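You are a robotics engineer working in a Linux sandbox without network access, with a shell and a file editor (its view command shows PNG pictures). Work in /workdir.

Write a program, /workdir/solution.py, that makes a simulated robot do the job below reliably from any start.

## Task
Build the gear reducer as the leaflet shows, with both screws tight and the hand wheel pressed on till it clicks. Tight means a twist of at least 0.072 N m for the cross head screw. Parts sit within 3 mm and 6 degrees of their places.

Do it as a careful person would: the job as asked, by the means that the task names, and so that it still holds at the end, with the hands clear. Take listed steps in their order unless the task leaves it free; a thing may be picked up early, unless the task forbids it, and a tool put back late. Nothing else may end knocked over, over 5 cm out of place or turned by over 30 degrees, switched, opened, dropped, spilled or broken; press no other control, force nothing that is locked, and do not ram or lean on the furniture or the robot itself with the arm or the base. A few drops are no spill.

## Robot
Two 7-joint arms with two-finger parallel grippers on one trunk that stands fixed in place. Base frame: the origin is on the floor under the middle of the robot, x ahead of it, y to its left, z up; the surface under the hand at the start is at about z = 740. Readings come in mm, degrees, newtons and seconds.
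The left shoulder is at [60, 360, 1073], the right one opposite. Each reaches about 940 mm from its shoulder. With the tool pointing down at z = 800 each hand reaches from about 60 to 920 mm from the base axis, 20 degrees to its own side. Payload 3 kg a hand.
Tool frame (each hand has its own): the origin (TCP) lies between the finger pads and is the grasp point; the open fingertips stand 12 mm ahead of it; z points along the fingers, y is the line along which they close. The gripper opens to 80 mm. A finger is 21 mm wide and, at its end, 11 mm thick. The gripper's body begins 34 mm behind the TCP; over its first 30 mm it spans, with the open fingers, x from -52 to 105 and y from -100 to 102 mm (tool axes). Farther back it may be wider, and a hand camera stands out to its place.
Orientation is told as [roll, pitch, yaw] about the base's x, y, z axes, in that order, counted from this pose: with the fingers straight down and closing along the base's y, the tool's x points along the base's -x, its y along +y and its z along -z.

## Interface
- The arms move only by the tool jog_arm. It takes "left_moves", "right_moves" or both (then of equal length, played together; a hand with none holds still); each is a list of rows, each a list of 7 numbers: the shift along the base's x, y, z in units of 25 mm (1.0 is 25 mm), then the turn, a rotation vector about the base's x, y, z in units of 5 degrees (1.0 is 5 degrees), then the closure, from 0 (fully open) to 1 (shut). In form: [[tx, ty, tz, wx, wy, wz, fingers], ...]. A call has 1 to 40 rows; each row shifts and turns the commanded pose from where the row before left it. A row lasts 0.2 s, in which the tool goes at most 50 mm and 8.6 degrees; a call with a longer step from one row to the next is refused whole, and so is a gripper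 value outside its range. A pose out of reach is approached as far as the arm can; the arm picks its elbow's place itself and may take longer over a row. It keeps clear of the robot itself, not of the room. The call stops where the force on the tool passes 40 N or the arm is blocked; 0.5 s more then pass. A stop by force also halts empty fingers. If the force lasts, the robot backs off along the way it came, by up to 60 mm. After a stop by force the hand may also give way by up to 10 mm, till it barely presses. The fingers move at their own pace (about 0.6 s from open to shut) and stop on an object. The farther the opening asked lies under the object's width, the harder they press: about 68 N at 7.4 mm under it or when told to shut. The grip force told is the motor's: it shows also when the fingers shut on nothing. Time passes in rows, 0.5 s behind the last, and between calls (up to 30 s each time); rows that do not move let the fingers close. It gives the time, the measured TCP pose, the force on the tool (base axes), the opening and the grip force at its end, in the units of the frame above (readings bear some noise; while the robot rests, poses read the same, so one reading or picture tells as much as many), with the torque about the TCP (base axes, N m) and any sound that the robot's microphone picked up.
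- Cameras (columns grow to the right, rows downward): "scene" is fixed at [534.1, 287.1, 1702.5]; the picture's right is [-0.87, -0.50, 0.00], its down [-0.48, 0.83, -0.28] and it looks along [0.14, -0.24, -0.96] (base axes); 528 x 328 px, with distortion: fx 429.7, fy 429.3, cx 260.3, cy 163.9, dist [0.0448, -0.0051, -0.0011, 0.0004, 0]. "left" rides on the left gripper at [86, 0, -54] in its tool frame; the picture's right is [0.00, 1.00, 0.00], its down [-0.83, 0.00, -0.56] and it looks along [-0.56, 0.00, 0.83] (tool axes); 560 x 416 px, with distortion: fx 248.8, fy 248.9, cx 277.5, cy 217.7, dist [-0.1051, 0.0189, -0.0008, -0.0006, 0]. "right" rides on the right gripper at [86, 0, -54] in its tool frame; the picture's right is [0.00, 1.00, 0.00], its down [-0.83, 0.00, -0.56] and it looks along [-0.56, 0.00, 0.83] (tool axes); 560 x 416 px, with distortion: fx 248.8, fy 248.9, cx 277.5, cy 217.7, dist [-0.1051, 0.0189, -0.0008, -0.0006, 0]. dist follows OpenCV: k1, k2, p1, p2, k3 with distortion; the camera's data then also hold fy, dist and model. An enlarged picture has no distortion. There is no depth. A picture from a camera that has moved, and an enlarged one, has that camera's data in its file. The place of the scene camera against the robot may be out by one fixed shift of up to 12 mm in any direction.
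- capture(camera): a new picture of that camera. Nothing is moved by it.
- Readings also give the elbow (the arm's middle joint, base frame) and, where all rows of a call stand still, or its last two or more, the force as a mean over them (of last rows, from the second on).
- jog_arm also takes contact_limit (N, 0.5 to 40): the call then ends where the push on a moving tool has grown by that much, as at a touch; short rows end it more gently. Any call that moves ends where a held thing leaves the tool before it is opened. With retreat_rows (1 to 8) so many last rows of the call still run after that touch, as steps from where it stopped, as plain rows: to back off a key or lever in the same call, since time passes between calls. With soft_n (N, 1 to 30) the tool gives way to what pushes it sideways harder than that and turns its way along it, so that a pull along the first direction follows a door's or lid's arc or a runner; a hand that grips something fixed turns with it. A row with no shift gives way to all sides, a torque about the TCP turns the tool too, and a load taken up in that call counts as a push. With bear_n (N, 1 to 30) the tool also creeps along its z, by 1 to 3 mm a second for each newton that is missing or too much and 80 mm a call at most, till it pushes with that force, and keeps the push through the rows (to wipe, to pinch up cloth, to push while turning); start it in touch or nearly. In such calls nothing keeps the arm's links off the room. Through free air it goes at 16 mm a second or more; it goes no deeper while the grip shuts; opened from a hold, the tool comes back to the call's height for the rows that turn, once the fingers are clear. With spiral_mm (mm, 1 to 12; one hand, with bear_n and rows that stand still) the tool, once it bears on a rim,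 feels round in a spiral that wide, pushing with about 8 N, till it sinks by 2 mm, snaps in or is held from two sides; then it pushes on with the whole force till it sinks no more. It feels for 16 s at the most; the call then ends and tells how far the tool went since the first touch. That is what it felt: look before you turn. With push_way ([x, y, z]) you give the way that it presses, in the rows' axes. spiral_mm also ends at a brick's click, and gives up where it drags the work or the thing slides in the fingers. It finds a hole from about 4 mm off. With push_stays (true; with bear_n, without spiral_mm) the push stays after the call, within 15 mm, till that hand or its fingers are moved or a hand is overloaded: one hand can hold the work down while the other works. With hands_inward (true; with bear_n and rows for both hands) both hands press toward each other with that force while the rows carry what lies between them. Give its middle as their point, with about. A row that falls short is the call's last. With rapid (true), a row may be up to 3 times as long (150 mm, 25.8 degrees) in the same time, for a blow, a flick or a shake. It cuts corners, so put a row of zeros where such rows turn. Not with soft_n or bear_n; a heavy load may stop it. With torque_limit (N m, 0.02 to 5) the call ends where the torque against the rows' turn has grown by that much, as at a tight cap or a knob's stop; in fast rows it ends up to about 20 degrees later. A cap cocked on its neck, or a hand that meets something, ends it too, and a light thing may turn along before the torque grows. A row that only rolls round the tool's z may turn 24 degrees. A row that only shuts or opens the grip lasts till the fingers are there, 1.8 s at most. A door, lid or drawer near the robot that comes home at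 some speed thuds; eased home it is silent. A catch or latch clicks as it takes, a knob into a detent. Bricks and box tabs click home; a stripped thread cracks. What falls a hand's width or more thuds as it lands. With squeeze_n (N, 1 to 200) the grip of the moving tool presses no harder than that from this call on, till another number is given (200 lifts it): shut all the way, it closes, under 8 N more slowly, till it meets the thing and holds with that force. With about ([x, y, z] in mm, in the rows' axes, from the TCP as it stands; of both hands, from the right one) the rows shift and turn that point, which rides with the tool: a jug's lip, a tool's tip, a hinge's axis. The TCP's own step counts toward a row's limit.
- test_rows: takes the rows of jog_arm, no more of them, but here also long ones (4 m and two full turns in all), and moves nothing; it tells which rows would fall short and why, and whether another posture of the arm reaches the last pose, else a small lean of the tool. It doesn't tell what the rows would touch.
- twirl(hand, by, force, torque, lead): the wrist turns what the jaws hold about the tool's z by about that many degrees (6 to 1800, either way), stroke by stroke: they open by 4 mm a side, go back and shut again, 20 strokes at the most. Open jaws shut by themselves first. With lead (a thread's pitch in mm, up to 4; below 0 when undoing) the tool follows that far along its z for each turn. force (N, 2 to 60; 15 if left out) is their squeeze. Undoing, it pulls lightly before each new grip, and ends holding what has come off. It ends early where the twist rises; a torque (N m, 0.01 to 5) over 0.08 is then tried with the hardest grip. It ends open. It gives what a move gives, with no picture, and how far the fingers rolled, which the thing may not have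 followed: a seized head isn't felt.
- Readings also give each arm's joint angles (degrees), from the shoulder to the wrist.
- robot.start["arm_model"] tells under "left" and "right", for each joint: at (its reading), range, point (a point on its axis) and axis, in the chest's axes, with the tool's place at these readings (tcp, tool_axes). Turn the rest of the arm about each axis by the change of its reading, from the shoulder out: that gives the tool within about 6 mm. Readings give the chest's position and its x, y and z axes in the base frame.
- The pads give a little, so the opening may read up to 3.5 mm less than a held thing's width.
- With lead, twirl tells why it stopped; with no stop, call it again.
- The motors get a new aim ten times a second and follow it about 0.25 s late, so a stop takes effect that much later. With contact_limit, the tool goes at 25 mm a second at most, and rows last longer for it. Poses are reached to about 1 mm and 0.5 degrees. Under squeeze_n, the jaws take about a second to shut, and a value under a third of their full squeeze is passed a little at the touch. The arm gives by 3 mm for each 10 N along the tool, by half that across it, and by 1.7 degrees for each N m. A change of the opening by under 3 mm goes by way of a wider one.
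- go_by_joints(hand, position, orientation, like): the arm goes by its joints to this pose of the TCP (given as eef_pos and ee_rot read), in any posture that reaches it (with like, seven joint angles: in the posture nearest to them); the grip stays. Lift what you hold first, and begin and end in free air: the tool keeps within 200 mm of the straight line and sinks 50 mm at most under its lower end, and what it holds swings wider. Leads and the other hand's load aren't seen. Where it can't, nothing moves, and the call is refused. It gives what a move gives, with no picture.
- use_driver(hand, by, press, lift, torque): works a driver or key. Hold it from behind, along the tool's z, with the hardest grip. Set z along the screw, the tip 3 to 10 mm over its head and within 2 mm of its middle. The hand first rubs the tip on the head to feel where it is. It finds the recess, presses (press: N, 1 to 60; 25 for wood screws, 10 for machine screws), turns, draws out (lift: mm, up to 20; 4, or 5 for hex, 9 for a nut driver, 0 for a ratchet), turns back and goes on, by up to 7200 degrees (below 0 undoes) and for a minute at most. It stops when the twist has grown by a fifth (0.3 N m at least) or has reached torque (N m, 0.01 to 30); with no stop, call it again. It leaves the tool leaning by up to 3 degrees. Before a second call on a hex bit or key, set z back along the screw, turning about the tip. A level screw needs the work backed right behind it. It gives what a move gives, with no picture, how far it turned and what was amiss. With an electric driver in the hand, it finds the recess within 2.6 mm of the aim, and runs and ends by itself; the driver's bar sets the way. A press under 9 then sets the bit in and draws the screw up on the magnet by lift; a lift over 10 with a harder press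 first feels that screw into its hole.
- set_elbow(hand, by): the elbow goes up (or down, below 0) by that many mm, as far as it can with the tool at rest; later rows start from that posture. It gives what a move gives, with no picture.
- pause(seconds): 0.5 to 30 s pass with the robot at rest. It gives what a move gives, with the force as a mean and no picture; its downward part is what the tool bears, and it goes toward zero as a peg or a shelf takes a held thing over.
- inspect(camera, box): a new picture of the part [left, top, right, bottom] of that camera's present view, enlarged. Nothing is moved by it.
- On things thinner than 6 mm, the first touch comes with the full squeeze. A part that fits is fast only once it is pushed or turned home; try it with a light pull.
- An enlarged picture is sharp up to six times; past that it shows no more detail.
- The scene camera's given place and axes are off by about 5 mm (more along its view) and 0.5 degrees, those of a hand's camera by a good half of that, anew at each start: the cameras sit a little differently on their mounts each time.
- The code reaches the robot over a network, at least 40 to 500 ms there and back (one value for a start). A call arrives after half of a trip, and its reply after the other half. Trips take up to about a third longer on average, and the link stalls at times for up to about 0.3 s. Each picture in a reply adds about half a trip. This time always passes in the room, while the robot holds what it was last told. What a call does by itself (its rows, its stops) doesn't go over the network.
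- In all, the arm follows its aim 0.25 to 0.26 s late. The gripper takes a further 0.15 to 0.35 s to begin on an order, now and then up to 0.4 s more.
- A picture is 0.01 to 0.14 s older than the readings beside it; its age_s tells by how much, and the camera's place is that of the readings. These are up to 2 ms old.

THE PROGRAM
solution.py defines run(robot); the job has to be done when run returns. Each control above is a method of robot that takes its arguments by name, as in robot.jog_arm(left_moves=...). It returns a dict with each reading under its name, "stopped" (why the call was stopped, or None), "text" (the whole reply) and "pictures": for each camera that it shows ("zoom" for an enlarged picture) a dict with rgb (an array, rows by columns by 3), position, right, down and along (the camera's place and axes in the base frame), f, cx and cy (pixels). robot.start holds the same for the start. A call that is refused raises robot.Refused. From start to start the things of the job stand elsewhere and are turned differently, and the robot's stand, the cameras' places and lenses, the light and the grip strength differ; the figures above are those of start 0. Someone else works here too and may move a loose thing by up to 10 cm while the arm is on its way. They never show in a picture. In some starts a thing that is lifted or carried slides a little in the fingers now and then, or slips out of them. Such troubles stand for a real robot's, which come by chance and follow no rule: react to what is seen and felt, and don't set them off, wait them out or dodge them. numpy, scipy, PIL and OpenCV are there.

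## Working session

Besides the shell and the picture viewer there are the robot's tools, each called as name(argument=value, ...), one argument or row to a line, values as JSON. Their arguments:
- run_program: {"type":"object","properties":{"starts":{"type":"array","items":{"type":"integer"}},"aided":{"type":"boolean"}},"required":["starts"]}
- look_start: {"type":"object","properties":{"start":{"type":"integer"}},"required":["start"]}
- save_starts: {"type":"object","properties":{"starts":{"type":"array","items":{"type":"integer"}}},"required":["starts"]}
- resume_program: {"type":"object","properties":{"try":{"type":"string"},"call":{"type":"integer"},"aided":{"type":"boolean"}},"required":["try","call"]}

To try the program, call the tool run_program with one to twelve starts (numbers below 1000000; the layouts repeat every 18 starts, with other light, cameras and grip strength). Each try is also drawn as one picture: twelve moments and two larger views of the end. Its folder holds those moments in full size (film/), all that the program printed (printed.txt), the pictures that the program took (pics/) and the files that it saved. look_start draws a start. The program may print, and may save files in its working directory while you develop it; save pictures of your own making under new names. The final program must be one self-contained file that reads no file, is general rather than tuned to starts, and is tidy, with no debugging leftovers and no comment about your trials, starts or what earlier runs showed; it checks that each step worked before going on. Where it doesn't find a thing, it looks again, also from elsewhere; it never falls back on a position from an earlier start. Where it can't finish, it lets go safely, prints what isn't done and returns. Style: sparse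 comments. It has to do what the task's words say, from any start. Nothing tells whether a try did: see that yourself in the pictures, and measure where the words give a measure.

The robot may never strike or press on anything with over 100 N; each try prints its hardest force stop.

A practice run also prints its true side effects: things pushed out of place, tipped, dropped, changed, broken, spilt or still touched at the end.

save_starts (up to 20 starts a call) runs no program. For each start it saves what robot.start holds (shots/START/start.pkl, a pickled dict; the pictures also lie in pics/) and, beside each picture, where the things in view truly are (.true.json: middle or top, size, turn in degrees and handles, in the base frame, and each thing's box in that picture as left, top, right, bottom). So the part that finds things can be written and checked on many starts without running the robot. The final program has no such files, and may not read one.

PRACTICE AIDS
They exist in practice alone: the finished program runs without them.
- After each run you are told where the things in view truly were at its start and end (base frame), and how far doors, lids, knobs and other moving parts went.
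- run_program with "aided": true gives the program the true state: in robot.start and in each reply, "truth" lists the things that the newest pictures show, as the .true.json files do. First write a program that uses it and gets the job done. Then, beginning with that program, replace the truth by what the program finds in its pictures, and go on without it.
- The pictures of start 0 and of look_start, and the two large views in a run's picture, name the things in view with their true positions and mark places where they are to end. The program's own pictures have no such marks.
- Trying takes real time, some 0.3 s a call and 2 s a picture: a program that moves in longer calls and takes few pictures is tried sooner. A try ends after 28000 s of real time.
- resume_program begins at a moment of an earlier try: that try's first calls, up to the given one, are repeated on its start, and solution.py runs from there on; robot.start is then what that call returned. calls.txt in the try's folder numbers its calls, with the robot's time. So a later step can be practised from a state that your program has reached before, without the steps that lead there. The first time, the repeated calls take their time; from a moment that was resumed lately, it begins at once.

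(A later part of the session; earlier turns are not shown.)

```bash
cd /workdir && cat src/b_parts.py src/c_arm.py
```

```text
# ---------------------------------------------------------------- the kit

PLATE, POST_TOP, FLANGE_TOP = 13.6, 59.0, 21.3
AXLES = (-46.3, -6.0, 34.3)
POSTS = (-80.0, 80.0)
HOLDER_SLOTS = (-86.0, -43.0, 0.0, 43.0, 86.0)


def teeth(count, phase):
    """Outline of an involute gear of module 2."""
    radii = np.array([count - 2.5, count - 0.7, count + 0.7, count + 2.0])
    roll = np.arccos(np.minimum(1, count * np.cos(np.radians(20)) / radii))
    half = np.degrees((np.pi / 2 - 0.05) / count + 0.0149 - np.tan(roll) + roll)
    return np.concatenate([polar(np.r_[radii, radii[::-1]], np.r_[-half, half[::-1]] + (k + phase) * 360 / count)
                           for k in range(count)])


def bore(radius, chamfer, low, high, at=(0, 0)):
    return Round([(low, radius + chamfer), (low + chamfer, radius), (high - chamfer, radius),
                  (high, radius + chamfer)], at)


def flat(outline, z, at=(0, 0)):
    return Prism(outline, z, z, at, levels=[z], uprights=False)


def gear_shape(wheels, height):
    bodies = [Prism(teeth(count, phase), low, high, uprights=False) for count, phase, low, high in wheels]
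    bodies.append(Round([(bodies[-1].high, 9.5), (height - 0.4, 9.5), (height, 9.1)], rims=[0, 2]))
    return Shape(bodies, [Prism(hexagon(10.8, 30), 0, height, uprights=False)], pitch=0.8)


def shaft_shape(length):
    return Shape([Round([(0, 3), (1, 4), (12, 4)], rims=[0, 1]), Prism(hexagon(10, 30), 12, 49),
                  Round([(49, 4), (length - 1, 4), (length, 3)], rims=[1, 2])], pitch=0.6)


class Kind:
    """A sort of part: it stands on its origin, and the pads take it at grip_z, that far ahead of the TCP."""

    def __init__(self, name, shape, width=0.0, grip_z=0.0, ahead=0.0, period=0.0, flats=None):
        self.name, self.shape, self.width, self.period = name, shape, width, period
        self.grip, self.ahead, self.flats = np.array([0.0, 0.0, grip_z]), ahead, flats
        points = np.concatenate([shape.edges(np.array(eye))[0] for eye in ([900, 0, 0], [0, 900, 0])])
        self.cloud = points[np.unique(np.rint(points / 2.5), axis=0, return_index=True)[1]]
        self.height, self.radius = points[:, 2].max(), np.hypot(*points[:, :2].T).max()
        self.middle = np.array([0.0, 0.0, self.height / 2])
        self.size = np.hypot(2 * self.radius, self.height)
        self.seen_at = 14.0 if period == 360 else self.height / 2
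        self.turns = [0] if period in (0, 360) else np.arange(0, period, 3.0 if period > 60 else 6.0)


BASE = Kind("base", Shape(
    [Prism(rectangle(192, 60), 0, PLATE, levels=[PLATE], uprights=False),
     *[Round([(PLATE, 7), (POST_TOP - 0.4, 7), (POST_TOP, 6.6)], (x, 0), rims=[2]) for x in POSTS]],
    [*[bore(6.95, 0.8, -1, PLATE, (x, 0)) for x in AXLES], *[bore(2.4, 0.6, 45, POST_TOP, (x, 0)) for x in POSTS]],
    [flat(rectangle(30.6, 7.5), PLATE, (AXLES[0], -22.7))], pitch=1.5), period=360)
HOLDER = Kind("holder", Shape([Prism(rectangle(210, 50), 0, 16)], pitch=2.0), period=360)
REST = Kind("bridge rest", Shape(
    [Prism(rectangle(134, 40), 0, 3), *[Prism(rectangle(10, 38), 3, 14, (x, 0)) for x in (-62, 62)]], pitch=2.0),
    period=180)
BUSH = Kind("bush", Shape(
    [Round([(0, 6.3), (0.6, 6.9), (9, 6.9), (9, 9.6), (9.4, 10), (16.3, 10), (16.7, 9.6)], rims=[0, 1, 4, 5, 6])],
    [bore(4.25, 0.8, 0, 16.7)], pitch=0.5), 20, 13.0, 9.0)
INPUT_SHAFT = Kind("input shaft", shaft_shape(78), 10, 44.0, 4.0, 60, range(30, 360, 60))
SHORT_SHAFT = Kind("short shaft", shaft_shape(60), 10, 42.0, 3.0, 60, range(30, 360, 60))
SPACER = Kind("spacer", Shape(
    [Round([(0, 9.1), (0.4, 9.5), (13.1, 9.5), (13.5, 9.1)])], [bore(6.2, 0.8, 0, 13.5)], pitch=0.5), 19, 9.0, 7.0)
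DOUBLE_GEAR = Kind("double gear", gear_shape([(26, 0.5, 0, 10), (14, 0, 10, 24)], 35), 19, 30.5, 7.5, 180)
PINION = Kind("pinion", gear_shape([(14, 0, 0, 10)], 35), 19, 29.5, 6.0, 180)
OUTPUT_GEAR = Kind("output gear", gear_shape([(26, 0.5, 0, 10)], 21.75), 19, 17.0, 7.0, 180)
BRIDGE = Kind("bridge", Shape(
    [Prism(rectangle(179.5, 25.6), 0, 8)],
    [*[bore(4.3, 1.2, 0, 8, (x, 0)) for x in AXLES], *[bore(2.75, 1.2, 0, 8, (x, 0)) for x in POSTS]],
    [flat(rectangle(31, 5.5), 8, (AXLES[0], -9.8))]), 26, 4.0, 4.0, 360, (0, 180))
SCREW = Kind("screw", Shape(
    [Round([(0, 2), (0.5, 2.5), (12, 2.5), (12, 4.5), (15.15, 4.5), (16, 3.65)], rims=[0, 3, 4, 5])],
    [Round([(13, 0.1), (16, 2.9)], rims=[1])], pitch=0.3), 9, 14.0, 7.5)
WHEEL = Kind("hand wheel", Shape(
    [Round([(0, 14.8), (16.2, 14.8), (18, 13.1)])], [bore(4, 0.8, 0, 14)], pitch=0.6), 30, 10.0, 5.0)

# Logarithms of lightness, red over green and blue over green, each against the bare table.
COLOURS = {BASE: (0.22, 0.02, 0.03), HOLDER: (-0.4, 0.01, 0.04), BRIDGE: (-0.32, -0.22, 0.41),
           BUSH: (-0.28, 0.31, -0.3), SPACER: (-0.85, 0.02, 0.01), PINION: (-0.3, 0.18, -0.72),
           DOUBLE_GEAR: (0.14, 0.04, -0.02), OUTPUT_GEAR: (-0.48, -0.38, -0.25), WHEEL: (-0.44, 0.75, -0.02),
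           INPUT_SHAFT: (-0.85, 0.02, 0.02), SHORT_SHAFT: (-0.1, 0.02, 0.035), SCREW: (-0.1, 0.02, 0.035)}


class Part:
    """One thing of the kit. Its pose is counted from the part it rides on, and is None while not known."""

    def __init__(self, kind, pose=None, host=None):
        self.kind, self.local, self.host = kind, pose, host

    @property
    def known(self):
        return self.local is not None and (self.host is None or self.host.known)

    def forget(self):
        self.local = self.host = None

    @property
    def pose(self):
        return self.local if self.host is None else self.host.pose @ self.local

    @pose.setter
    def pose(self, pose):
        self.local = pose if self.host is None else inv(self.host.pose) @ pose

    @property
    def middle(self):
        return carry(self.pose, self.kind.middle)


# ---------------------------------------------------------------- the hand

MOUNT = frame([86, 0, -54], np.array([[0, 1, 0], [-0.827, 0, -0.5622], [-0.5622, 0, 0.827]]).T)


def finger_edges(opening):
    """The edges of fingers and palm that the hand's own camera sees, in the tool frame."""
    strokes = [((8.6, 9.4, -4.9), (8.6, 9.4, 8.7)), ((8.6, 14.3, -4.9), (8.6, 14.3, 8.7)),
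               ((8.6, 1, 9.66), (8.6, 13.3, 9.66)), ((-9.3, 1, -5.2), (-9.3, 6.5, -5.2)),
               ((7.6, 8, -5.9), (-8.3, 8, -5.9)), ((10.15, 17.4, -10.35), (10.15, 25.2, -22.35)),
               ((-10.35, 11, -10.35), (-10.35, 17.3, -22.35))]
    both = [(np.array(pair) + [0, opening / 2, 0]) * [1, side, 1] for pair in strokes for side in (-1, 1)]
    return Shape([], marks=[Strokes([*both, ((16.65, -45, -35.1), (16.65, 45, -35.1))])], pitch=0.7)


@functools.lru_cache
def hand_boxes(opening):
    """Rows of (low, high) corners in the tool frame: the two fingers first, then the rest of the hand."""
    finger = np.array([[[-10.5, 0, -6], [10.5, 14.5, 8.5]], [[-6.5, 0, 8.5], [6.5, 14.5, 12]],
                       [[-10.5, 8, -15], [10.5, 21, -6]], [[-10.5, 12, -35], [10.5, 27, -15]]]) + [0, opening / 2, 0]
    rest = [[[-33, -104, -130], [33, 104, -33.5]], [[-54, -22, -130], [-20, 22, -43]],
            [[68, -26, -130], [107, 26, -52]], [[33, -26, -130], [107, 26, -62]]]
    return np.concatenate([finger, np.sort(finger * [1, -1, 1], axis=1), rest])


class Hand:
    """The hand as something that hides things from a camera."""

    def __init__(self, opening):
        self.boxes = np.concatenate([hand_boxes(opening)[:8], [[[-18, -102, -70], [18, 102, -34]]]])

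    def contains(self, points):
        return np.any([((points > low) & (points < high)).all(-1) for low, high in self.boxes], 0)


CORNERS = np.array([[i, j, k] for i in (0, 1) for j in (0, 1) for k in (0, 1)])


def clearance(tool, boxes, cloud):
    """The least distance from the boxes of a hand at that pose to the points, up to 15 mm."""
    local, least = (cloud - tool[:3, 3]) @ tool[:3, :3], 15.0
    for some in (boxes[:8], boxes[8:]):
        near = local[((local > some[:, 0].min(0) - least) & (local < some[:, 1].max(0) + least)).all(1)][:, None]
        outside = np.maximum(some[:, 0] - near, near - some[:, 1])
        least = (np.linalg.norm(np.maximum(outside, 0), axis=2) + np.minimum(outside.max(2), 0)).min(initial=least)
    return least


def lowest(tool, boxes):
    return carry(tool, boxes[:, CORNERS, [0, 1, 2]].reshape(-1, 3))[:, 2].min()


class Trouble(Exception):
    """A step did not go as it should."""


def tool_turn(yaw, pitch=0.0, roll=0.0):
    return Rotation.from_euler("xyz", [roll, pitch, yaw], degrees=True).as_matrix() @ DOWNWARD


def split_turn(pose):
    """A tool's orientation as a heading, and a lean (rotation vector) that follows it."""
    lean = np.cross(-UP, pose[:3, 2])
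    lean *= np.degrees(np.arctan2(norm(lean), -pose[2, 2])) / max(norm(lean), 1e-9)
    return yaw_of(rot(-lean) @ pose[:3, :3] @ DOWNWARD), lean


class Arm:
    def __init__(self, robot, name):
        self.robot, self.name, self.side = robot, name, 1 if name == "left" else -1
        self.shoulder = np.array([60.0, 360.0 * self.side, 1073.0])
        self.reply = robot.start
        self.lens = robot.start["pictures"][name]
        self.pose, self.samples = self.measured(), 1
        self.closure = 0.0
        self.mount = MOUNT
        self.heard = ""
        self.part = self.hold = None

    def reading(self, what):
        return np.array(self.reply[f"{self.name}_{what}"], float)

    def measured(self):
        roll, pitch, yaw = self.reading("ee_rot")
        return frame(self.reading("eef_pos"), tool_turn(yaw, pitch, roll))

    @property
    def opening(self):
        return float(self.reading("opening"))

    @property
    def loaded(self):
        return self.part is not None and self.opening > self.part.kind.width / 2

    def bearing(self, pose):
        return np.degrees(np.arctan2(*(pose[:3, 3] - self.shoulder)[1::-1]))

    def twist(self, pose):
        """About what the last joint would read at that pose."""
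        return wrap(self.side * (split_turn(pose)[0] - self.bearing(pose)) + 45) - 45

    def spare_reach(self, pose):
        axis = pose[:3, 2]
        wrist = pose[:3, 3] - 207 * axis - self.shoulder
        along = wrist @ axis
        return 719 - np.hypot(norm(wrist - along * axis) - 88, along)

    def reaches(self, pose, spare=5.0):
        return self.spare_reach(pose) > spare and -195 < self.twist(pose) < 100

    def take_reply(self, reply, goal=None):
        """Readings are noisy, so the told pose is kept and drawn slowly toward them while they agree."""
        self.reply = reply
        self.heard += str(reply.get("heard") or "")
        measured = self.measured()
        if goal is not None and not reply["stopped"]:
            off = difference(measured, goal)
            load = norm(self.reading("force"))
            if norm(off[:3]) < 4 + 2.5 / self.samples + 0.35 * load and norm(off[3:]) < 1.5 + 0.1 * load:
                if load < 2 and norm(difference(goal, self.pose)) > 3:
                    self.samples = min(self.samples + 1, 8)
                    goal = nudged(goal, off / self.samples)
                self.pose = goal
                return True
        self.pose, self.samples = measured, 1
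        return False

    def follow(self, poses, **options):
        """Runs through the poses, one a row; tells whether the last was reached."""
        for first in range(0, len(poses), 40):
            chain = [self.pose, *poses[first:first + 40]]
            rows = [[*map(float, difference(b, a) / [25, 25, 25, 5, 5, 5]), float(self.closure)]
                    for a, b in zip(chain, chain[1:])]
            if not self.take_reply(self.robot.jog_arm(**{f"{self.name}_moves": rows}, **options), chain[-1]):
                return False
        return True

    def line(self, start, goal, pace=35.0, ease=True):
        """Poses along a straight line; the wrist turns the way that its range allows."""
        (yaw_a, lean_a), (_, lean_b) = split_turn(start), split_turn(goal)
        swing = self.side * (self.twist(goal) - self.twist(start)) + self.bearing(goal) - self.bearing(start)
        shift = goal[:3, 3] - start[:3, 3]
        rows = max(norm(shift) / pace, (abs(swing) + norm(lean_b - lean_a)) / min(7.5, pace / 2))
        speed = np.ones(max(1, int(np.ceil(rows))))
        if ease and rows > 0.6:
            speed = np.r_[0.4, speed, 0.4]
        return [frame(start[:3, 3] + s * shift, rot(lean_a + s * (lean_b - lean_a)) @ tool_turn(yaw_a + s * swing))
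                for s in np.cumsum(speed) / speed.sum()]

    def move(self, *goals, pace=35.0, **options):
        poses = [self.pose]
        for goal in goals:
            poses += self.line(poses[-1], goal, pace, ease="contact_limit" not in options)
        return self.follow(poses[1:], **options)

    def go(self, *goals, pace=35.0):
        if self.move(*goals, pace=pace):
            return
        near = not self.reply["stopped"] and norm(difference(self.pose, goals[-1])) < 15
        if not (near and self.move(goals[-1], pace=pace)):
            raise Trouble(f"the {self.name} hand did not get where it was sent")

    def rest(self, rows=3):
        self.follow([self.pose] * rows)
        return self.reading("force")

    def bear(self, force, rows=8, wiggle=0.0):
        """Presses straight down with that force and gives way to the sides; the held part may be wiggled."""
        part = self.pose @ inv(self.hold)
        turns = wiggle * np.sin(np.arange(1, rows + 1) * 4 * np.pi / rows)
        self.follow([part @ frame(turn=turn) @ self.hold for turn in turns], bear_n=force, soft_n=1,
                    push_way=[0, 0, -1])
        self.take_reply(self.reply)
        if not self.loaded:
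            raise Trouble(f"the {self.part.kind.name} slipped out of the fingers")
        return self.reading("force")[2]

    def open_to(self, width):
        self.closure = float(np.clip(1 - width / 80, 0, 1))
        self.follow([self.pose] * 3)

    def shut(self, force):
        self.closure = 1.0
        self.follow([self.pose] * 6, squeeze_n=force)

    def look(self, point=None, size=None, pose=None):
        """A picture of this hand's camera; enlarged so that size mm round the point fill it."""
        camera = (self.pose if pose is None else pose) @ self.mount
        if point is None:
            return View(self.robot.capture(camera=self.name)["pictures"][self.name], camera)
        lens = self.lens
        x, y, depth = carry(inv(camera), point)
        squared = (x * x + y * y) / depth ** 2
        scale = lens["f"] / depth * (1 + lens["dist"][0] * squared + lens["dist"][1] * squared ** 2)
        full = np.array(lens["rgb"].shape[1::-1])
        half = np.clip(size * scale / full[1], 1 / 6.5, 1) * full / 2
        middle = np.clip([lens["cx"] + scale * x, lens["cy"] + scale * y], half, full - half)
        box = [int(v) for v in np.rint(np.r_[middle - half, middle + half])]
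        return View(self.robot.inspect(camera=self.name, box=box)["pictures"]["zoom"], camera)

    def calibrate(self):
        """Finds how the camera sits on the hand from a picture of the fingers."""
        view = self.look([0, 0, -8], 75, np.eye(4))
        edges = finger_edges(self.opening)
        guesses = [frame(self.mount[:3, 2] * depth) for depth in range(-18, 19, 3)]
        found = fit([view], edges, search(view, edges, guesses, 8, level=False)[0][1], [5, 5, 5, 0.4, 0.4, 0.4])
        if found.support > 0.75:
            self.mount = inv(found.pose) @ self.mount
        return found.support > 0.75
```

```bash
cd /workdir && cat src/d_cell.py src/e_find.py
```

```text
# ---------------------------------------------------------------- the work place

WORK_AREA = np.array([[540.0, -480.0], [1100.0, 560.0]])
GRID = np.stack(np.meshgrid(*[np.arange(low, high, 4.0) for low, high in WORK_AREA.T], indexing="ij"), -1)


def raised(pose, height):
    return shifted(pose, height * UP)


class Cell:
    """What is known of the table, and how the hands get about on it."""

    def __init__(self, robot):
        self.arms = [Arm(robot, "left"), Arm(robot, "right")]
        self.base, self.holder = Part(BASE), Part(HOLDER)
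        loose = (BRIDGE, DOUBLE_GEAR, OUTPUT_GEAR, PINION, WHEEL, SPACER, BUSH, BUSH, BUSH)
        stored = (INPUT_SHAFT, SHORT_SHAFT, SHORT_SHAFT, SCREW, SCREW)
        self.parts = [self.base, self.holder, *map(Part, loose),
                      *[Part(kind, frame([x, 0, 9 if kind is SCREW else 4]), self.holder)
                        for kind, x in zip(stored, HOLDER_SLOTS)]]
        self.floor_plan = np.zeros(GRID.shape[:2], int)
        self.clutter = np.zeros((0, 3))

    def every(self, kind):
        return [part for part in self.parts if part.kind is kind]

    def group(self, host, without=()):
        """The part with all that rides on it, as one shape."""
        riders = [(part.kind.shape, part.local) for part in self.parts if part.host is host and part not in without]
        return Group([(host.kind.shape, np.eye(4)), *riders]) if riders else host.kind.shape

    def others(self, point, radius, without=()):
        return [part for part in self.parts if part.known and part not in without
                and norm((part.middle - point)[:2]) < radius + part.kind.size / 2]

    def cloud(self, point, radius, without=()):
        clouds = [carry(part.pose, part.kind.cloud) for part in self.others(point, radius, without)]
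        cloud = np.concatenate([self.clutter, *clouds])
        return cloud[np.hypot(*(cloud - point)[:, :2].T) < radius]

    def scene(self, arm, point, without=()):
        """What may hide things near the point from that hand's camera."""
        near = [(part.kind.shape, part.pose) for part in self.others(point, 60, without)]
        held = [(arm.part.kind.shape, arm.pose @ inv(arm.hold))] if arm.loaded else []
        return [(Hand(arm.opening), arm.pose), *held, *near]

    def park(self, arm):
        goal = frame([430, 450 * arm.side, 960], tool_turn(0))
        if norm(difference(goal, arm.pose)[:3]) > 20:
            self.fly(arm, goal)

    def travel(self, arm, goal):
        self.park(self.arms[self.arms[0] is arm])
        self.fly(arm, goal)

    def fly(self, arm, goal):
        """Up, across at the lowest height that clears everything, and down."""
        boxes = hand_boxes(max(arm.opening, 80 * (1 - arm.closure)))
        if arm.loaded:
            load = carry(inv(arm.hold), arm.part.kind.cloud)
            boxes = np.concatenate([boxes, [[load.min(0), load.max(0)]]])
        start = arm.pose
        way = difference(goal, start)
        cloud = self.cloud(start[:3, 3] + way[:3] / 2, norm(way[:2]) / 2 + 170)
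        floor = TABLE + (42 if norm(way[:2]) > 25 or norm(way[3:]) > 20 else 0)
        best = (-np.inf, [])
        for height in min(start[2, 3], goal[2, 3]) + np.arange(0, 170, 10):
            ends = [raised(pose, max(0, height - pose[2, 3])) for pose in (start, goal)]
            path = [ends[0], *arm.line(*ends, pace=12, ease=False)]
            room = min(min(clearance(pose, boxes, cloud), lowest(pose, boxes) - floor + 12) for pose in path)
            if room > best[0] + 1:
                best = (room, ends)
            if room > 12:
                break
        if best[0] < 1:
            raise Trouble(f"there is no free way for the {arm.name} hand")
        stops = [start, *best[1], goal]
        arm.go(*[b for a, b in zip(stops, stops[1:]) if norm(difference(a, b)) > 0.01])

    def pose_cost(self, arm, tool, opening, cloud, target):
        """How awkward a pose of the hand is: for reach, for room round the hand and for the camera's view."""
        boxes = hand_boxes(opening)
        if not arm.reaches(tool) or lowest(tool, boxes) < TABLE + 0.9:
            return np.inf
        gap = clearance(tool, boxes, cloud)
        if gap < 1.5 or not arm.reaches(raised(tool, 70)) or clearance(raised(tool, 12), boxes, cloud) < 1.5:
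            return np.inf
        eye = carry(raised(tool, 20), MOUNT[:3, 3])
        way = (eye - target) / norm(eye - target)
        along = (cloud - target) @ way
        sight = np.linalg.norm(cloud - target - along[:, None] * way, axis=1)[along > 14].min(initial=15.0)
        return (20 / gap + (15 - sight) / 4 + max(0, 20 - arm.spare_reach(tool)) / 5
                + max(0, abs(arm.twist(tool) + 45) - 100) / 30)

    def plan(self, part, seat=None, turns=(), arms=None, extra=np.zeros((0, 3))):
        """The best (cost, arm, hold) for taking the part to the seat; with no seat, just for lifting it."""
        kind = part.kind
        here = np.concatenate([self.cloud(part.middle, 200, [part]), extra])
        there = None if seat is None else self.cloud(seat[:3, 3], 200, [part])

        @functools.cache
        def arrival(arm, style, spin):
            goal = seat @ frame(turn=spin) @ upright[style]
            return self.pose_cost(arm, goal, kind.width + 6, there, carry(seat, kind.middle)), arm.twist(goal)

        best, upright = (np.inf, None, None), {}
        for (cost, style, spin, hold), arm in itertools.product(holds(kind, seat is None), arms or self.arms):
            if cost + 2.6 > best[0]:
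                break
            tool = part.pose @ hold
            cost += self.pose_cost(arm, tool, kind.width + 12, here, carry(part.pose, kind.grip))
            if cost < best[0]:
                twist = arm.twist(tool)
                upright.setdefault(style, frame(turn=-spin) @ hold)
                ends = [arrival(arm, style, round(spin + turn) % 360) for turn in turns] or [(1.3, twist)]
                cost += abs(twist - arm.twist(arm.pose)) / 200 + min(c + abs(t - twist) / 200 for c, t in ends)
                best = min(best, (cost, arm, hold), key=lambda entry: entry[0])
        return best

    def free_spots(self, part):
        """Bare places of the table for setting the part down, the handiest first."""
        cloud = self.cloud(np.array([750.0, 0, TABLE]), 700, [part])
        room = cKDTree(np.concatenate([cloud[:, :2], GRID[self.floor_plan <= 0]])).query
        points = GRID[::5, ::5].reshape(-1, 2)
        spare = room(points)[0] - part.kind.radius * (0.5 if part.kind is BRIDGE else 1)
        merit = np.minimum(spare, 60) - np.abs(points[:, 0] - 660) / 4 - np.linalg.norm(points - part.middle[:2], axis=1) / 12
        return [frame([*points[i], TABLE]) for i in np.argsort(-merit)[:6] if spare[i] > 20]


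@functools.cache
def holds(kind, rough):
    """Ways to hold a part, as (penalty, style, spin, tool pose in the part's frame); rough ones only shift it."""
    pitches = (0, 8, -8, 16, -16, 24, -24, 32, -32, 40, 48)
    rolls, offsets, depths = (0, 6, -6, 12, -12) if rough else [0], [0], [kind.ahead]
    if kind is BRIDGE:
        rolls = range(-24, 25, 3) if rough else [0]
        offsets = range(-72, 73, 18) if rough else (0, 18, -18)
        depths = (4, 7.5) if rough else (4, 9)
    found = []
    for style in itertools.product(pitches, rolls, offsets, depths):
        pitch, roll, offset, ahead = style
        penalty = abs(pitch) / 3 + abs(roll) / 1.5 + abs(offset) / 8 + (ahead - kind.ahead) / 3
        turns = [tool_turn(spin, pitch, roll) for spin in kind.flats or range(0, 360, 10)]
        tools = [frame(kind.grip + [offset, 0, 0] - ahead * turn[:, 2], turn) for turn in turns]
        if clearance(tools[0], hand_boxes(kind.width + 5), kind.cloud) > 0.5:
            found += [(penalty, style, spin, tool) for spin, tool in zip(kind.flats or range(0, 360, 10), tools)]
    return sorted(found, key=lambda entry: entry[0])


# ---------------------------------------------------------------- finding things

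LOOKOUTS = ((1, 690, -20, 1020, 3), (0, 700, 280, 1010, 3), (1, 700, -220, 1000, 4), (0, 720, 130, 990, 10),
            (0, 620, 420, 1000, 0), (1, 600, -100, 960, 0), (0, 600, 160, 960, 0), (1, 750, -120, 980, 16))


def silhouette(view, points, grow=0):
    mask = np.zeros(view.rgb.shape[:2], np.uint8)
    cv2.fillConvexPoly(mask, cv2.convexHull(np.rint(view.project(points)).astype(np.int32)), 1)
    return ndimage.maximum_filter(mask, 2 * grow + 1) > 0


class Overview:
    """A wide picture of the table, with each pixel's colour told against the bare table's."""

    def __init__(self, arm):
        self.view = view = arm.look()
        pixels = np.stack(np.meshgrid(*map(np.arange, view.size)), -1)
        places = view.ground(pixels, TABLE)[..., :2]
        self.valid = ((places > WORK_AREA[0]) & (places < WORK_AREA[1])).all(-1) & view.shows(pixels)
        for box in Hand(arm.opening).boxes:
            self.valid &= ~silhouette(view, carry(arm.pose, box[CORNERS, [0, 1, 2]]), 5)
        if arm.loaded:
            self.valid &= ~silhouette(view, carry(arm.pose @ inv(arm.hold), arm.part.kind.cloud), 12)
        tone = np.log(view.tone)
        u, v = np.moveaxis(2 * pixels / view.size - 1, -1, 0)
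        terms = np.stack([u ** i * v ** j for i in range(5) for j in range(5 - i)], -1)
        table = np.median(tone[self.valid], 0)
        for limit in (0.25, 0.15, 0.1, 0.07, 0.07):
            bare = self.valid & (np.abs(tone - table).max(-1) < limit)
            table = terms @ np.linalg.lstsq(terms[bare][::7], tone[bare][::7], rcond=0.02)[0]
        self.colour = (tone - table) @ np.array([[1, 1, 1], [3, -3, 0], [0, -3, 3]]).T / 3
        self.bare = (np.abs(self.colour - [-0.1, 0, 0]) < [0.2, 0.03, 0.03]).all(-1)

    def covered(self, parts, grow):
        masks = [silhouette(self.view, carry(part.pose, part.kind.cloud), grow) for part in parts if part.known]
        return np.any([np.zeros_like(self.valid), *masks], 0)

    def like(self, kind):
        light, *tint = COLOURS[kind]
        spread = 0.025 + 0.3 * norm(tint)
        return (np.abs(self.colour - COLOURS[kind]) < [0.14 + 0.15 * abs(light) + spread, spread, spread]).all(-1)

    def blobs(self, kind, taken):
        """Patches of the kind's colour and about its size, as (misfit, middle, heading of the long side)."""
        view, found = self.view, []
        mask = self.like(kind) & ~self.bare & self.valid & ~taken
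        labels, _ = ndimage.label(ndimage.gaussian_filter(mask.astype(float), 1 + min(kind.radius, 28) / 14) > 0.4)
        large = np.flatnonzero(np.bincount(labels.ravel()) > kind.size ** 2 / 50)
        for label in np.setdiff1d(large, [0, *labels[ndimage.binary_dilation(~self.valid, iterations=2)]]):
            blob = ndimage.binary_fill_holes(labels == label)
            points = view.ground(np.argwhere(blob)[:, ::-1], TABLE + kind.seen_at)
            middle, (length, width), heading = cv2.minAreaRect(points[:, :2].astype(np.float32))
            heading += 90 * (width > length)
            model = silhouette(view, carry(frame([*middle, TABLE], heading), kind.cloud))
            ring = ndimage.maximum_filter(blob, 15) & ~ndimage.maximum_filter(blob, 9) & ~taken
            misfit = abs(np.log(blob.sum() / max(model.sum(), 1))) + 1.5 * np.mean(~(self.bare & self.valid)[ring])
            if misfit < 1.3:
                found.append((misfit, middle, heading))
        return sorted(found)


class Eyes:
    """Finds the parts and measures how they stand."""

    def __init__(self, cell):
        self.cell = cell

    def missing(self):
        held = [arm.part for arm in self.cell.arms]
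        return [part for part in self.cell.parts if part.local is None and part not in held]

    def survey(self, needed, least=1):
        """Looks over the table from one place after another till the needed parts are found."""
        cell = self.cell
        for arm in cell.arms:
            if arm.pose[2, 3] < 920:
                arm.go(raised(arm.pose, 930 - arm.pose[2, 3]), pace=20)
        for count, (index, x, y, z, pitch) in enumerate(LOOKOUTS):
            if count >= least and all(part.known for part in needed):
                return
            arm = cell.arms[index]
            if arm.part is None:
                arm.closure = 0.0
            cell.travel(arm, frame([x, y, z], tool_turn(0, pitch)))
            self.take_stock(arm, Overview(arm))
        for part in needed:
            if not part.known:
                raise Trouble(f"the {part.kind.name} is nowhere to be seen")

    def take_stock(self, arm, over):
        cell = self.cell
        for part in cell.parts:
            if part.known and part.host is None and part.kind in COLOURS:
                shown = over.covered([part], 0) & over.valid
                if shown.sum() > 40 and over.bare[shown].mean() > 0.6:
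                    part.forget()
        for part in self.missing():
            for misfit, middle, heading in over.blobs(part.kind, over.covered(cell.parts, 3))[:3]:
                note("blob", part.kind.name, misfit, np.array(middle), heading)
                if self.identify(arm, part, middle, heading):
                    break
            if part.kind is BRIDGE and part.known and part.pose[2, 3] > TABLE + 7 and not cell.every(REST):
                cell.parts.append(Part(REST, raised(part.pose, -14)))
        self.chart(over)

    def identify(self, arm, part, middle, heading):
        """Tells by an enlarged picture whether the part stands at that place."""
        kind = part.kind
        turns = heading + np.add.outer([0, 180], [-4, -2, 0, 2, 4]).ravel() if kind.period == 360 else kind.turns
        levels = (0, 14) if kind is BRIDGE else [0]
        poses = [frame([*middle, TABLE + level], turn) for level in levels for turn in turns]
        centre = carry(poses[0], kind.middle)
        view = arm.look(centre, kind.size + 30)
        shape, scene = self.cell.group(part), self.cell.scene(arm, centre, [part])
        score, pose = search(view, shape, poses, 6 + kind.size / 10, scene, grain=1.0)[0]
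        found = fit([view], shape, pose, [5, 5, 1, 0.2, 0.2, 4], scene, 2.5, kind.middle)
        note("identify", kind.name, score, found.support, found.pose[:3, 3], yaw_of(found.pose), view=view, items=[(shape, found.pose)], scene=scene)
        if found.support > 0.5 and score > 0.2:
            part.pose = frame([*found.pose[:2, 3], pose[2, 3]], yaw_of(found.pose))
        return part.known

    def chart(self, over):
        """Whatever else hides the table is an obstacle; a wide one, like the leaflet, only slopes in front."""
        cell, view = self.cell, over.view
        pixels = view.project(np.dstack([GRID, np.full(GRID.shape[:2], TABLE)]))
        islands, _ = ndimage.label(ndimage.binary_opening(over.bare & over.valid, iterations=2))
        table = (np.bincount(islands.ravel()) > 2500)[islands] & (islands > 0)
        other = ndimage.binary_opening(~table & ~over.covered(cell.parts, 6), iterations=2)
        bare, other = (view.shows(pixels) & (view.sample(pixels, (mask & over.valid).astype(np.float32)) > 0.9)
                       for mask in (~other, other))
        cell.floor_plan[other & (cell.floor_plan == 0)] = -1
        cell.floor_plan[bare] = 1
        nearest = ndimage.distance_transform_edt(cell.floor_plan == 0, return_distances=False, return_indices=True)
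        blocked = cell.floor_plan[tuple(nearest)] < 0
        labels, _ = ndimage.label(blocked)
        wide = (np.bincount(labels.ravel()) > 1500)[labels]
        depth = np.where(wide, *(ndimage.distance_transform_edt(blocked, (4, aside)) for aside in (24, 4)))
        edge = blocked & (depth < 130)
        cell.clutter = np.c_[GRID[edge], TABLE + 2 + 1.8 * depth[edge]]

    def locate(self, arm, part):
        """Looks closely at a part that stands about where it is believed to, and corrects its pose."""
        kind = part.kind
        view = arm.look(part.middle, min(kind.size, 150) + 14)
        scene = self.cell.scene(arm, part.middle, [part])
        score, pose = search(view, kind.shape, [part.pose @ frame(turn=turn) for turn in kind.turns], 10, scene)[0]
        found = fit([view], kind.shape, pose, [5, 5, 0.3, 0.2, 0.2, 4], scene, 1.5, kind.middle)
        note("locate", kind.name, score, found.support, difference(found.pose, part.pose), view=view, items=[(kind.shape, found.pose)], scene=scene)
        if found.support < 0.5:
            part.forget()
            raise Trouble(f"the {kind.name} is not where it was")
        part.pose = found.pose

    def in_hand(self, arm):
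        """Looks how the part sits in the fingers."""
        kind, pose = arm.part.kind, inv(arm.hold)
        view = arm.look(carry(pose, kind.middle), min(kind.size, 110) + 8, np.eye(4))
        scene = [(Hand(arm.opening), np.eye(4))]
        score, guess = search(view, kind.shape, [pose], 6, scene, level=False)[0]
        found = fit([view], kind.shape, guess, [1.5, 0.5, 1.5, 3, 4, 3], scene, 1.5, kind.grip, expect=pose)
        note("in hand", kind.name, score, found.support, difference(found.pose @ frame(kind.grip), pose @ frame(kind.grip)), view=view, items=[(kind.shape, found.pose)], scene=scene)
        if found.support < 0.5:
            raise Trouble(f"the {kind.name} does not sit in the fingers as it should")
        arm.hold = inv(found.pose)

    def sight(self, arm, spot, without=()):
        """Measures the base near a spot of its own frame; gives the picture and the base's pose in it."""
        cell, base = self.cell, self.cell.base
        view = arm.look(carry(base.pose, spot), 100)
        shape = cell.group(base, without)
        scene = cell.scene(arm, carry(base.pose, spot), [base, *[part for part in cell.parts
                                                                 if part.host is base and part not in without]])
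        score, pose = search(view, shape, [base.pose], 7, scene)[0]
        found = fit([view], shape, pose, [3, 3, 1, 0.3, 0.3, 1], scene, 1.5)
        note("base", score, found.support, difference(found.pose, base.pose), view=view, items=[(shape, found.pose)], scene=scene)
        if found.support < 0.45:
            base.forget()
            raise Trouble("the base is not where it was")
        level = frame(turn=yaw_of(found.pose))
        base.pose = shifted(level, carry(found.pose, spot) - carry(level, spot))
        return view, found.pose

    def gauge(self, arm, gear):
        """Measures how a built-in gear is turned."""
        kind = gear.kind
        view = arm.look(gear.middle, kind.size + 6)
        scene = self.cell.scene(arm, gear.middle, [gear])
        poses = [gear.pose @ frame(turn=turn) for turn in np.arange(-6, 6.1, 1.5)]
        score, pose = search(view, kind.shape, poses, 2.5, scene)[0]
        found = fit([view], kind.shape, pose, [2, 2, 1, 0.5, 0.5, 4], scene, 1.0, kind.middle)
        note("gauge", kind.name, score, found.support, difference(found.pose, gear.pose), view=view, items=[(kind.shape, found.pose)], scene=scene)
        if found.support > 0.4:
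            gear.local = gear.local @ frame(turn=difference(found.pose, gear.pose)[5])

    def lift_of(self, arm, part, most):
        """How far a built-in part stands over its seat; None if it isn't there."""
        kind = part.kind
        view, base = self.sight(arm, carry(part.local, kind.middle), [part])
        seat, scene = base @ part.local, self.cell.scene(arm, part.middle, [part])
        score, pose = search(view, kind.shape, [raised(seat, h) for h in np.arange(0, most, 1.5)], 0.5, scene)[0]
        lift = pose[2, 3] - seat[2, 3]
        found = fit([view], kind.shape, pose, [0.15, 0.15, 3, 0.5, 0.5, 3], scene, 1.0, expect=raised(seat, lift))
        note("lift", kind.name, score, found.support, lift, difference(found.pose, seat), view=view, items=[(kind.shape, found.pose)], scene=scene)
        return found.pose[2, 3] - seat[2, 3] if found.support > 0.35 else None
```

```bash
cd /workdir && cat src/f_job.py dev.py build.sh lg.sh
```

```text
# ---------------------------------------------------------------- the job

ANY_TURN = range(0, 360, 10)
HEX_TURNS = range(0, 360, 60)
SCREW_TORQUE = 0.15


class Seat:
    """Where a part belongs on the base, the ways it may be turned, how far it travels once it has entered,
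    the gear that it has to mesh with, and how much of the way it may slide by itself."""

    def __init__(self, local, turns, entry, mesh=None, drop=0.0):
        self.local, self.turns, self.entry, self.mesh, self.drop = local, turns, entry, mesh, drop


class Job:
    def __init__(self, robot):
        self.robot = robot
        self.cell = Cell(robot)
        self.eyes = Eyes(self.cell)
        self.base = self.cell.base

    def steps(self):
        cell = self.cell
        shafts = [*cell.every(INPUT_SHAFT), *cell.every(SHORT_SHAFT)]
        (double,), (pinion,), (output,) = map(cell.every, (DOUBLE_GEAR, PINION, OUTPUT_GEAR))
        yield "finding the parts", self.prepare
        for part in (*cell.every(SPACER), double, pinion, output, *cell.every(BRIDGE), *cell.every(WHEEL)):
            yield f"making room for the {part.kind.name}", lambda: self.persist(lambda attempt: self.make_room(part))
        for x, bush in zip(AXLES, cell.every(BUSH)):
            yield "a bush", lambda: self.build_in(bush, Seat(frame([x, 0, PLATE - 9]), ANY_TURN, 9))
        for x, shaft in zip(AXLES, shafts):
            yield f"the {shaft.kind.name}", lambda: self.build_in(
                shaft, Seat(frame([x, 0, FLANGE_TOP - 12]), ANY_TURN, 12))
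        yield "the spacer", lambda: self.build_in(
            *cell.every(SPACER), Seat(frame([AXLES[2], 0, FLANGE_TOP]), ANY_TURN, 48, drop=3))
        yield "the double gear", lambda: self.build_in(double, Seat(raised(shafts[1].local, 12), HEX_TURNS, 48))
        yield "the pinion", lambda: self.build_in(
            pinion, Seat(raised(shafts[0].local, 12), HEX_TURNS, 66, (double, (26, 0.5), (14, 0))))
        yield "the output gear", lambda: self.build_in(
            output, Seat(raised(shafts[2].local, 25.5), HEX_TURNS, 35, (double, (14, 0), (26, 0.5))))
        yield "the bridge", lambda: self.build_in(*cell.every(BRIDGE), Seat(frame([0, 0, POST_TOP]), [0], 29))
        for x, screw in zip(POSTS, cell.every(SCREW)):
            yield "a screw", lambda: self.build_in(screw, Seat(frame([x, 0, POST_TOP - 1]), ANY_TURN, 9, drop=4))
            yield "tightening a screw", lambda: self.persist(lambda attempt: self.tighten(screw))
        yield "the hand wheel", lambda: self.build_in(
            *cell.every(WHEEL), Seat(raised(frame([AXLES[0], 0, FLANGE_TOP - 12]), 64), ANY_TURN, 14))

    def prepare(self):
        for arm in self.cell.arms:
            arm.open_to(48)
            if not arm.calibrate():
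                arm.go(frame([600, 300 * arm.side, 1000], tool_turn(0, 10)))
                arm.calibrate()
        self.eyes.survey(list(self.cell.parts), least=2)

    def persist(self, action, attempts=8):
        """Repeats an action after each mishap, from the state in which that left things."""
        for attempt in range(attempts):
            try:
                return action(attempt)
            except (Trouble, self.robot.Refused) as trouble:
                if attempt == attempts - 1:
                    raise
                print(f"Trying again: {trouble}.")
                for arm in self.cell.arms:
                    if arm.part is not None and not arm.loaded:
                        arm.part = None

    def build_in(self, part, seat):
        def action(attempt):
            arm = next((arm for arm in self.cell.arms if arm.part is part), None)
            needed = [self.base] if arm else [self.base, part]
            if not all(thing.known for thing in needed):
                self.eyes.survey(needed)
            arm = arm or self.fetch(part, seat)
            local = self.insert(arm, seat, attempt)
            self.let_go(arm, local, self.base)
            lift = self.eyes.lift_of(arm, part, seat.entry)
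            show_truth(self.cell, "reducer base", *[n for n, k in NAMES.items() if k is part.kind], last=part)
            if lift is None:
                part.forget()
                raise Trouble(f"the {part.kind.name} is not seen in its place")
            if lift > 2.5:
                part.local = raised(part.local, lift)
                raise Trouble(f"the {part.kind.name} stands too high")

        self.persist(action)

    def make_room(self, part):
        """Shifts the part now if the gear train, once it stands, would bar the hand from it."""
        cell = self.cell
        if not (part.known and self.base.known):
            self.eyes.survey([part, self.base])
        train = [(INPUT_SHAFT, 0, 0), (SHORT_SHAFT, 1, 0), (SHORT_SHAFT, 2, 0), (DOUBLE_GEAR, 1, 12), (OUTPUT_GEAR, 2, 25)]
        extra = np.concatenate([carry(self.base.pose @ frame([AXLES[axle], 0, FLANGE_TOP - 12 + z]), kind.cloud)
                                for kind, axle, z in train])
        later = cell.plan(part, extra=extra)[0]
        if later > 15 and later > cell.plan(part)[0] + 5:
            self.shift(part)

    def shift(self, part):
        arm = next((arm for arm in self.cell.arms if arm.part is part), None) or self.pick(part)
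        self.set_down(arm)

    def fetch(self, part, seat):
        """Takes the part up; if no hold suits both ends of its way, it is first set down somewhere handier."""
        if self.cell.plan(part, raised(self.base.pose @ seat.local, seat.drop), seat.turns)[0] > 25:
            self.shift(part)
        return self.pick(part, raised(self.base.pose @ seat.local, seat.drop), seat.turns)

    def pick(self, part, goal=None, turns=()):
        cell, kind = self.cell, part.kind
        arm = None
        for closely in (True, False):
            cost, arm, hold = cell.plan(part, goal, turns, arm and [arm])
            if arm is None:
                raise Trouble(f"there is no way to take the {kind.name} to its place")
            arm.closure = 1 - (kind.width + 12) / 80
            cell.travel(arm, raised(part.pose @ hold, 45))
            if closely:
                self.eyes.locate(arm, part)
        tool = part.pose @ hold
        note("pick", kind.name, arm.name, cost, split_turn(tool), arm.spare_reach(tool), hold[:3, 3])
        arm.go(raised(tool, 16), pace=20)
        if not arm.move(tool, pace=5, contact_limit=6):
            arm.move(raised(arm.pose, 30), pace=10)
            raise Trouble(f"the hand met something on its way to the {kind.name}")
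        arm.shut(40)
        note("gripped", arm.opening, arm.reading("force"))
        if not -4.5 < arm.opening - kind.width < 3:
            arm.open_to(max(arm.opening, kind.width) + 8)
            arm.move(raised(arm.pose, 30), pace=10)
            raise Trouble(f"the fingers missed the {kind.name}")
        part.forget()
        arm.part, arm.hold = part, hold
        arm.go(raised(arm.pose, 22), pace=10)
        return arm

    def best_of(self, arm, goals):
        """Which of these poses the hand can best bring the held part to, and at what cost."""
        kind, cloud = arm.part.kind, self.cell.cloud(goals[0][:3, 3], 200)
        costs = [self.cell.pose_cost(arm, goal @ arm.hold, kind.width + 6, cloud, carry(goal, kind.middle))
                 + abs(arm.twist(goal @ arm.hold) - arm.twist(arm.pose)) / 200 for goal in goals]
        return np.argmin(costs), min(costs)

    def set_down(self, arm):
        """Stands the held part on a free place of the table, as upright as the hold allows."""
        kind = arm.part.kind
        self.eyes.in_hand(arm)
        turns = [yaw_of(self.base.pose) + turn for turn in (0, -15, 15)] if kind is BRIDGE else ANY_TURN
        for share, spot in itertools.product(np.linspace(0, 1, 6), self.cell.free_spots(arm.part)):
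            tilt = rot(-share * split_turn(arm.hold)[1])
            low = (kind.cloud @ tilt.T)[:, 2].min()
            goals = [spot @ frame(turn=turn) @ frame(-low * UP, tilt) for turn in turns]
            index, cost = self.best_of(arm, goals)
            if cost < 25:
                note("set down", share, cost, spot[:3, 3])
                self.cell.travel(arm, raised(goals[index] @ arm.hold, 6))
                for _ in range(4):
                    if arm.bear(3) > 1.5:
                        break
                landed = arm.pose @ inv(arm.hold)
                return self.let_go(arm, frame([*landed[:2, 3], TABLE], yaw_of(landed)))
        raise Trouble(f"there is no room to set the {kind.name} down")

    def let_go(self, arm, local, host=None):
        part = arm.part
        arm.open_to(part.kind.width + 6)
        part.local, part.host, arm.part = local, host, None
        arm.move(raised(arm.pose, 6), raised(arm.pose, 45), pace=15)

    def insert(self, arm, seat, attempt):
        """Brings the held part home; gives its pose on the base."""
        cell, eyes, base, kind = self.cell, self.eyes, self.base, arm.part.kind
        choices = [seat.local @ frame(turn=turn) for turn in seat.turns]
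        index, cost = self.best_of(arm, [raised(base.pose @ local, seat.drop) for local in choices])
        if cost == np.inf:
            self.set_down(arm)
            raise Trouble(f"the {kind.name} can't be brought home with this hold")
        local = choices[index]
        # The bridge would hide the base from straight over it.
        aside = frame([0, 50 * (kind is BRIDGE), 0])
        cell.travel(arm, raised(base.pose @ aside @ local @ arm.hold, seat.entry + 10))
        eyes.in_hand(arm)
        eyes.sight(arm, local[:3, 3] + min(seat.entry, 20) * UP)
        if seat.mesh:
            eyes.gauge(arm, seat.mesh[0])
        goal = shifted(base.pose @ local @ arm.hold, [*polar(0.8 * (attempt > 1), 137 * attempt), 0])
        if kind is BRIDGE:
            arm.go(raised(goal, seat.entry + 10), pace=15)
        arm.go(raised(goal, seat.entry + 1.5), pace=4)
        if seat.mesh and self.sink(arm, goal, 16):
            swung = local @ frame(turn=self.mesh_swing(local, *seat.mesh))
            arm.move(arm.pose @ inv(local @ arm.hold) @ swung @ arm.hold, pace=4)
        if not self.sink(arm, raised(goal, seat.drop)) or (kind is WHEEL and not self.click(arm)):
            arm.move(raised(arm.pose, 8), pace=4)
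            raise Trouble(f"the {kind.name} did not go home")
        landed = inv(base.pose) @ arm.pose @ inv(arm.hold)
        return frame(local[:3, 3], yaw_of(local if kind is BRIDGE else landed))

    @staticmethod
    def mesh_swing(local, mate, mate_teeth, own_teeth):
        """How far a gear has to turn so that its teeth stand over the gaps of its mate."""
        way = np.degrees(np.arctan2(*(local - mate.local)[1::-1, 3]))
        shares = [(heading - yaw_of(pose)) * count / 360 - phase for heading, pose, (count, phase)
                  in ((way, mate.local, mate_teeth), (way + 180, local, own_teeth))]
        return wrap(sum(shares) - 0.5, 1) * 360 / own_teeth[0]

    def sink(self, arm, goal, stop=0.0):
        """Lets the part slide down under a light push, to its seat or to that height over it."""
        def short():
            return arm.pose[2, 3] - goal[2, 3] - stop

        def glide():
            if stop:
                arm.move(raised(arm.pose, -short()), pace=4, contact_limit=6, soft_n=1)
            return stop and short() < 2

        if glide():
            return True
        for push, wiggle in ((5, 0), (6, 70), (10, 70)):
            for _ in range(6):
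                felt = arm.bear(push, 8 if stop else 8 + int(max(0, short()) / 3), wiggle / max(arm.part.kind.radius, 14))
                note("bear", push, difference(arm.pose, goal), arm.reading("force"))
                if felt > 0.6 * push or (stop and short() < 10):
                    break
            if short() < 2.2 or (felt < 0.6 * push and glide()):
                break
        if push > 6:
            arm.bear(2, 5)
        return short() < 2.5

    def click(self, arm):
        arm.heard = ""
        for push in (14, 22, 32):
            arm.bear(push)
            note("press", push, arm.heard, arm.reading("force"))
            if arm.heard:
                break
        arm.bear(2)
        return bool(arm.heard)

    def tighten(self, screw):
        """Turns a screw in with the fingers till it takes the torque."""
        cell, base = self.cell, self.base
        if not base.known:
            self.eyes.survey([base])
        x = screw.local[0, 3]
        screw.local = frame([x, 0, POST_TOP - 4])
        tips = frame([x, 0, POST_TOP + 8 + 12])
        arm = max(cell.arms, key=lambda arm: min(arm.spare_reach(frame(screw.middle, DOWNWARD)), 60) + arm.pose[0, 3] / 100)

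        def tool(gap):
            place = raised(base.pose @ tips, gap)
            return frame(place[:3, 3], tool_turn(arm.bearing(place)))

        arm.closure = 1 - 17 / 80
        cell.travel(arm, tool(30))
        self.eyes.sight(arm, tips[:3, 3] - 12 * UP, [screw])
        arm.go(tool(10), pace=10)
        turned = 0
        for by, gap in [(1080, 3.8)] + [(360, 2.0)] * 6:
            arm.go(frame(tool(gap)[:3, 3], arm.pose[:3, :3]), pace=3)
            arm.take_reply(self.robot.twirl(hand=arm.name, by=by, force=20, torque=SCREW_TORQUE, lead=0.8))
            note("twirled", difference(arm.pose, tool(0)), arm.opening, arm.reply["stopped"])
            tight = "rose" in arm.reply["text"] or "too hard" in arm.reply["text"]
            arm.closure = 1 - 17 / 80
            if tight:
                break
        arm.move(raised(arm.pose, 6), raised(arm.pose, 35), pace=15)
        lift = self.eyes.lift_of(arm, screw, 5)
        show_truth(self.cell, "reducer base", "cross head screw", last=screw)
        if not tight or lift is None or lift > 1.2:
            raise Trouble("the screw is not tight")

    def finish(self):
        """Sets down whatever is held, and takes both hands away from the work."""
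        for arm in self.cell.arms:
            for action in (lambda: arm.loaded and self.set_down(arm),
                           lambda: self.cell.park(arm)):
                try:
                    action()
                except (Trouble, self.robot.Refused) as trouble:
                    print(f"While clearing away: {trouble}.")


def run(robot):
    job = Job(robot)
    steps = job.steps()
    for name, step in steps:
        note("=====", name)
        try:
            step()
        except (Trouble, robot.Refused) as trouble:
            print(f"Stopped: {trouble}. Not done: {', '.join([name, *[name for name, _ in steps]])}.")
            break
    else:
        print("The reducer is built.")
    job.finish()


# ---- dev hooks
import pickle, time, os
np.set_printoptions(precision=2, suppress=True, linewidth=200)
NOTES = []
def log(*a):
    with open("log.txt", "a") as f: f.write(" ".join(map(str, a)) + "\n")
_print = print
def print(*a):
    _print(f"[{CLOCK[0]:.0f}s]", *a); log("!!!!!", *a)
CLOCK = [0.0]
def note(*args, view=None, items=(), scene=()):
    txt = " ".join(f"{a:.2f}" if isinstance(a, (float, np.floating)) else str(a) for a in args)
    tag = ""
    if view is not None:
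        tag = f"n{len(NOTES):03d}"
        NOTES.append(dict(txt=txt, rgb=view.rgb, f=view.f, centre=view.centre, pose=view.pose, poses=[p for _, p in items]))
        im = view.rgb.copy()
        for shape, pose in items:
            p, _ = outline(view, shape, pose, scene)
            for u, v in view.project(carry(pose, p)):
                cv2.circle(im, (int(round(u * 16)), int(round(v * 16))), 9, (255, 0, 255), -1, cv2.LINE_AA, 4)
        cv2.putText(im, txt[:60], (3, 405), 0, 0.45, (255, 255, 0), 1)
        cv2.imwrite(f"{tag}.jpg", im[:, :, ::-1])
    log(f"[{CLOCK[0]:.0f}s #{CALLS[0]}] {tag} {txt}")
CALLS = [0]
TRUTH = {}
class Spy:
    def __init__(self, robot):
        self._r = robot; self.start = robot.start; self.Refused = robot.Refused
    def __getattr__(self, name):
        f = getattr(self._r, name)
        def call(**k):
            r = f(**k); CALLS[0] += 1
            CLOCK[0] = r.get("time", CLOCK[0])
            if "truth" in r: TRUTH["now"] = r["truth"]
            if name not in ("inspect", "capture"):
                extra = [l for l in r["text"].split("\n") if not l.startswith(("time", "left_", "right_", "chest", "left joints", "right joints"))]
                if extra: log(f"   <{name} #{CALLS[0]}>", " | ".join(extra)[:400])
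            return r
        return call
def truth(name):
    return [(t["centre"], t["yaw"], t["tilt"]) for t in TRUTH.get("now", []) if t["name"] == name]
def dump():
    pickle.dump(NOTES, open("notes.pkl", "wb"))
NAMES = {"reducer base": BASE, "flanged bush": BUSH, "input shaft": INPUT_SHAFT, "short shaft": SHORT_SHAFT, "pinion gear": PINION,
         "double gear": DOUBLE_GEAR, "gear spacer": SPACER, "output gear": OUTPUT_GEAR, "bearing bridge": BRIDGE, "hand wheel": WHEEL}
NAMES["cross head screw"] = SCREW
def show_truth(cell, *names, last=None):
    for t in TRUTH.get("now", []):
        if t["name"] in names and (t["name"] == "reducer base" or norm(np.subtract(t["centre"], last.middle)[:2]) < 15):
            log("      truth", t["name"], t["centre"], "foot/top", t["foot_top_z"], "yaw", t["yaw"], "tilt", t["tilt"])
_run = run
def run(robot):
    try:
        _run(Spy(robot))
    finally:
        dump()
#!/bin/bash
cd /workdir; cat src/[a-y]_*.py dev.py > solution.py
if [ -n "$2" ]; then echo "STATE = '$(base64 -w0 $2)'" >> solution.py; else echo "STATE = None" >> solution.py; fi
cat ${1:-exp.py} >> solution.py; python3 -m py_compile solution.py
#!/bin/bash
# lg.sh dir from to
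sed -e 's/  */ /g' -e 's/\[ /[/g' $1/log.txt | awk -v a="$2" -v b="$3" '{ if (match($0,/^\[[0-9]+s/)) t=substr($0,2,RLENGTH-2)+0; if (t>=a && t<=b) print }' | cut -c1-${4:-190}
```

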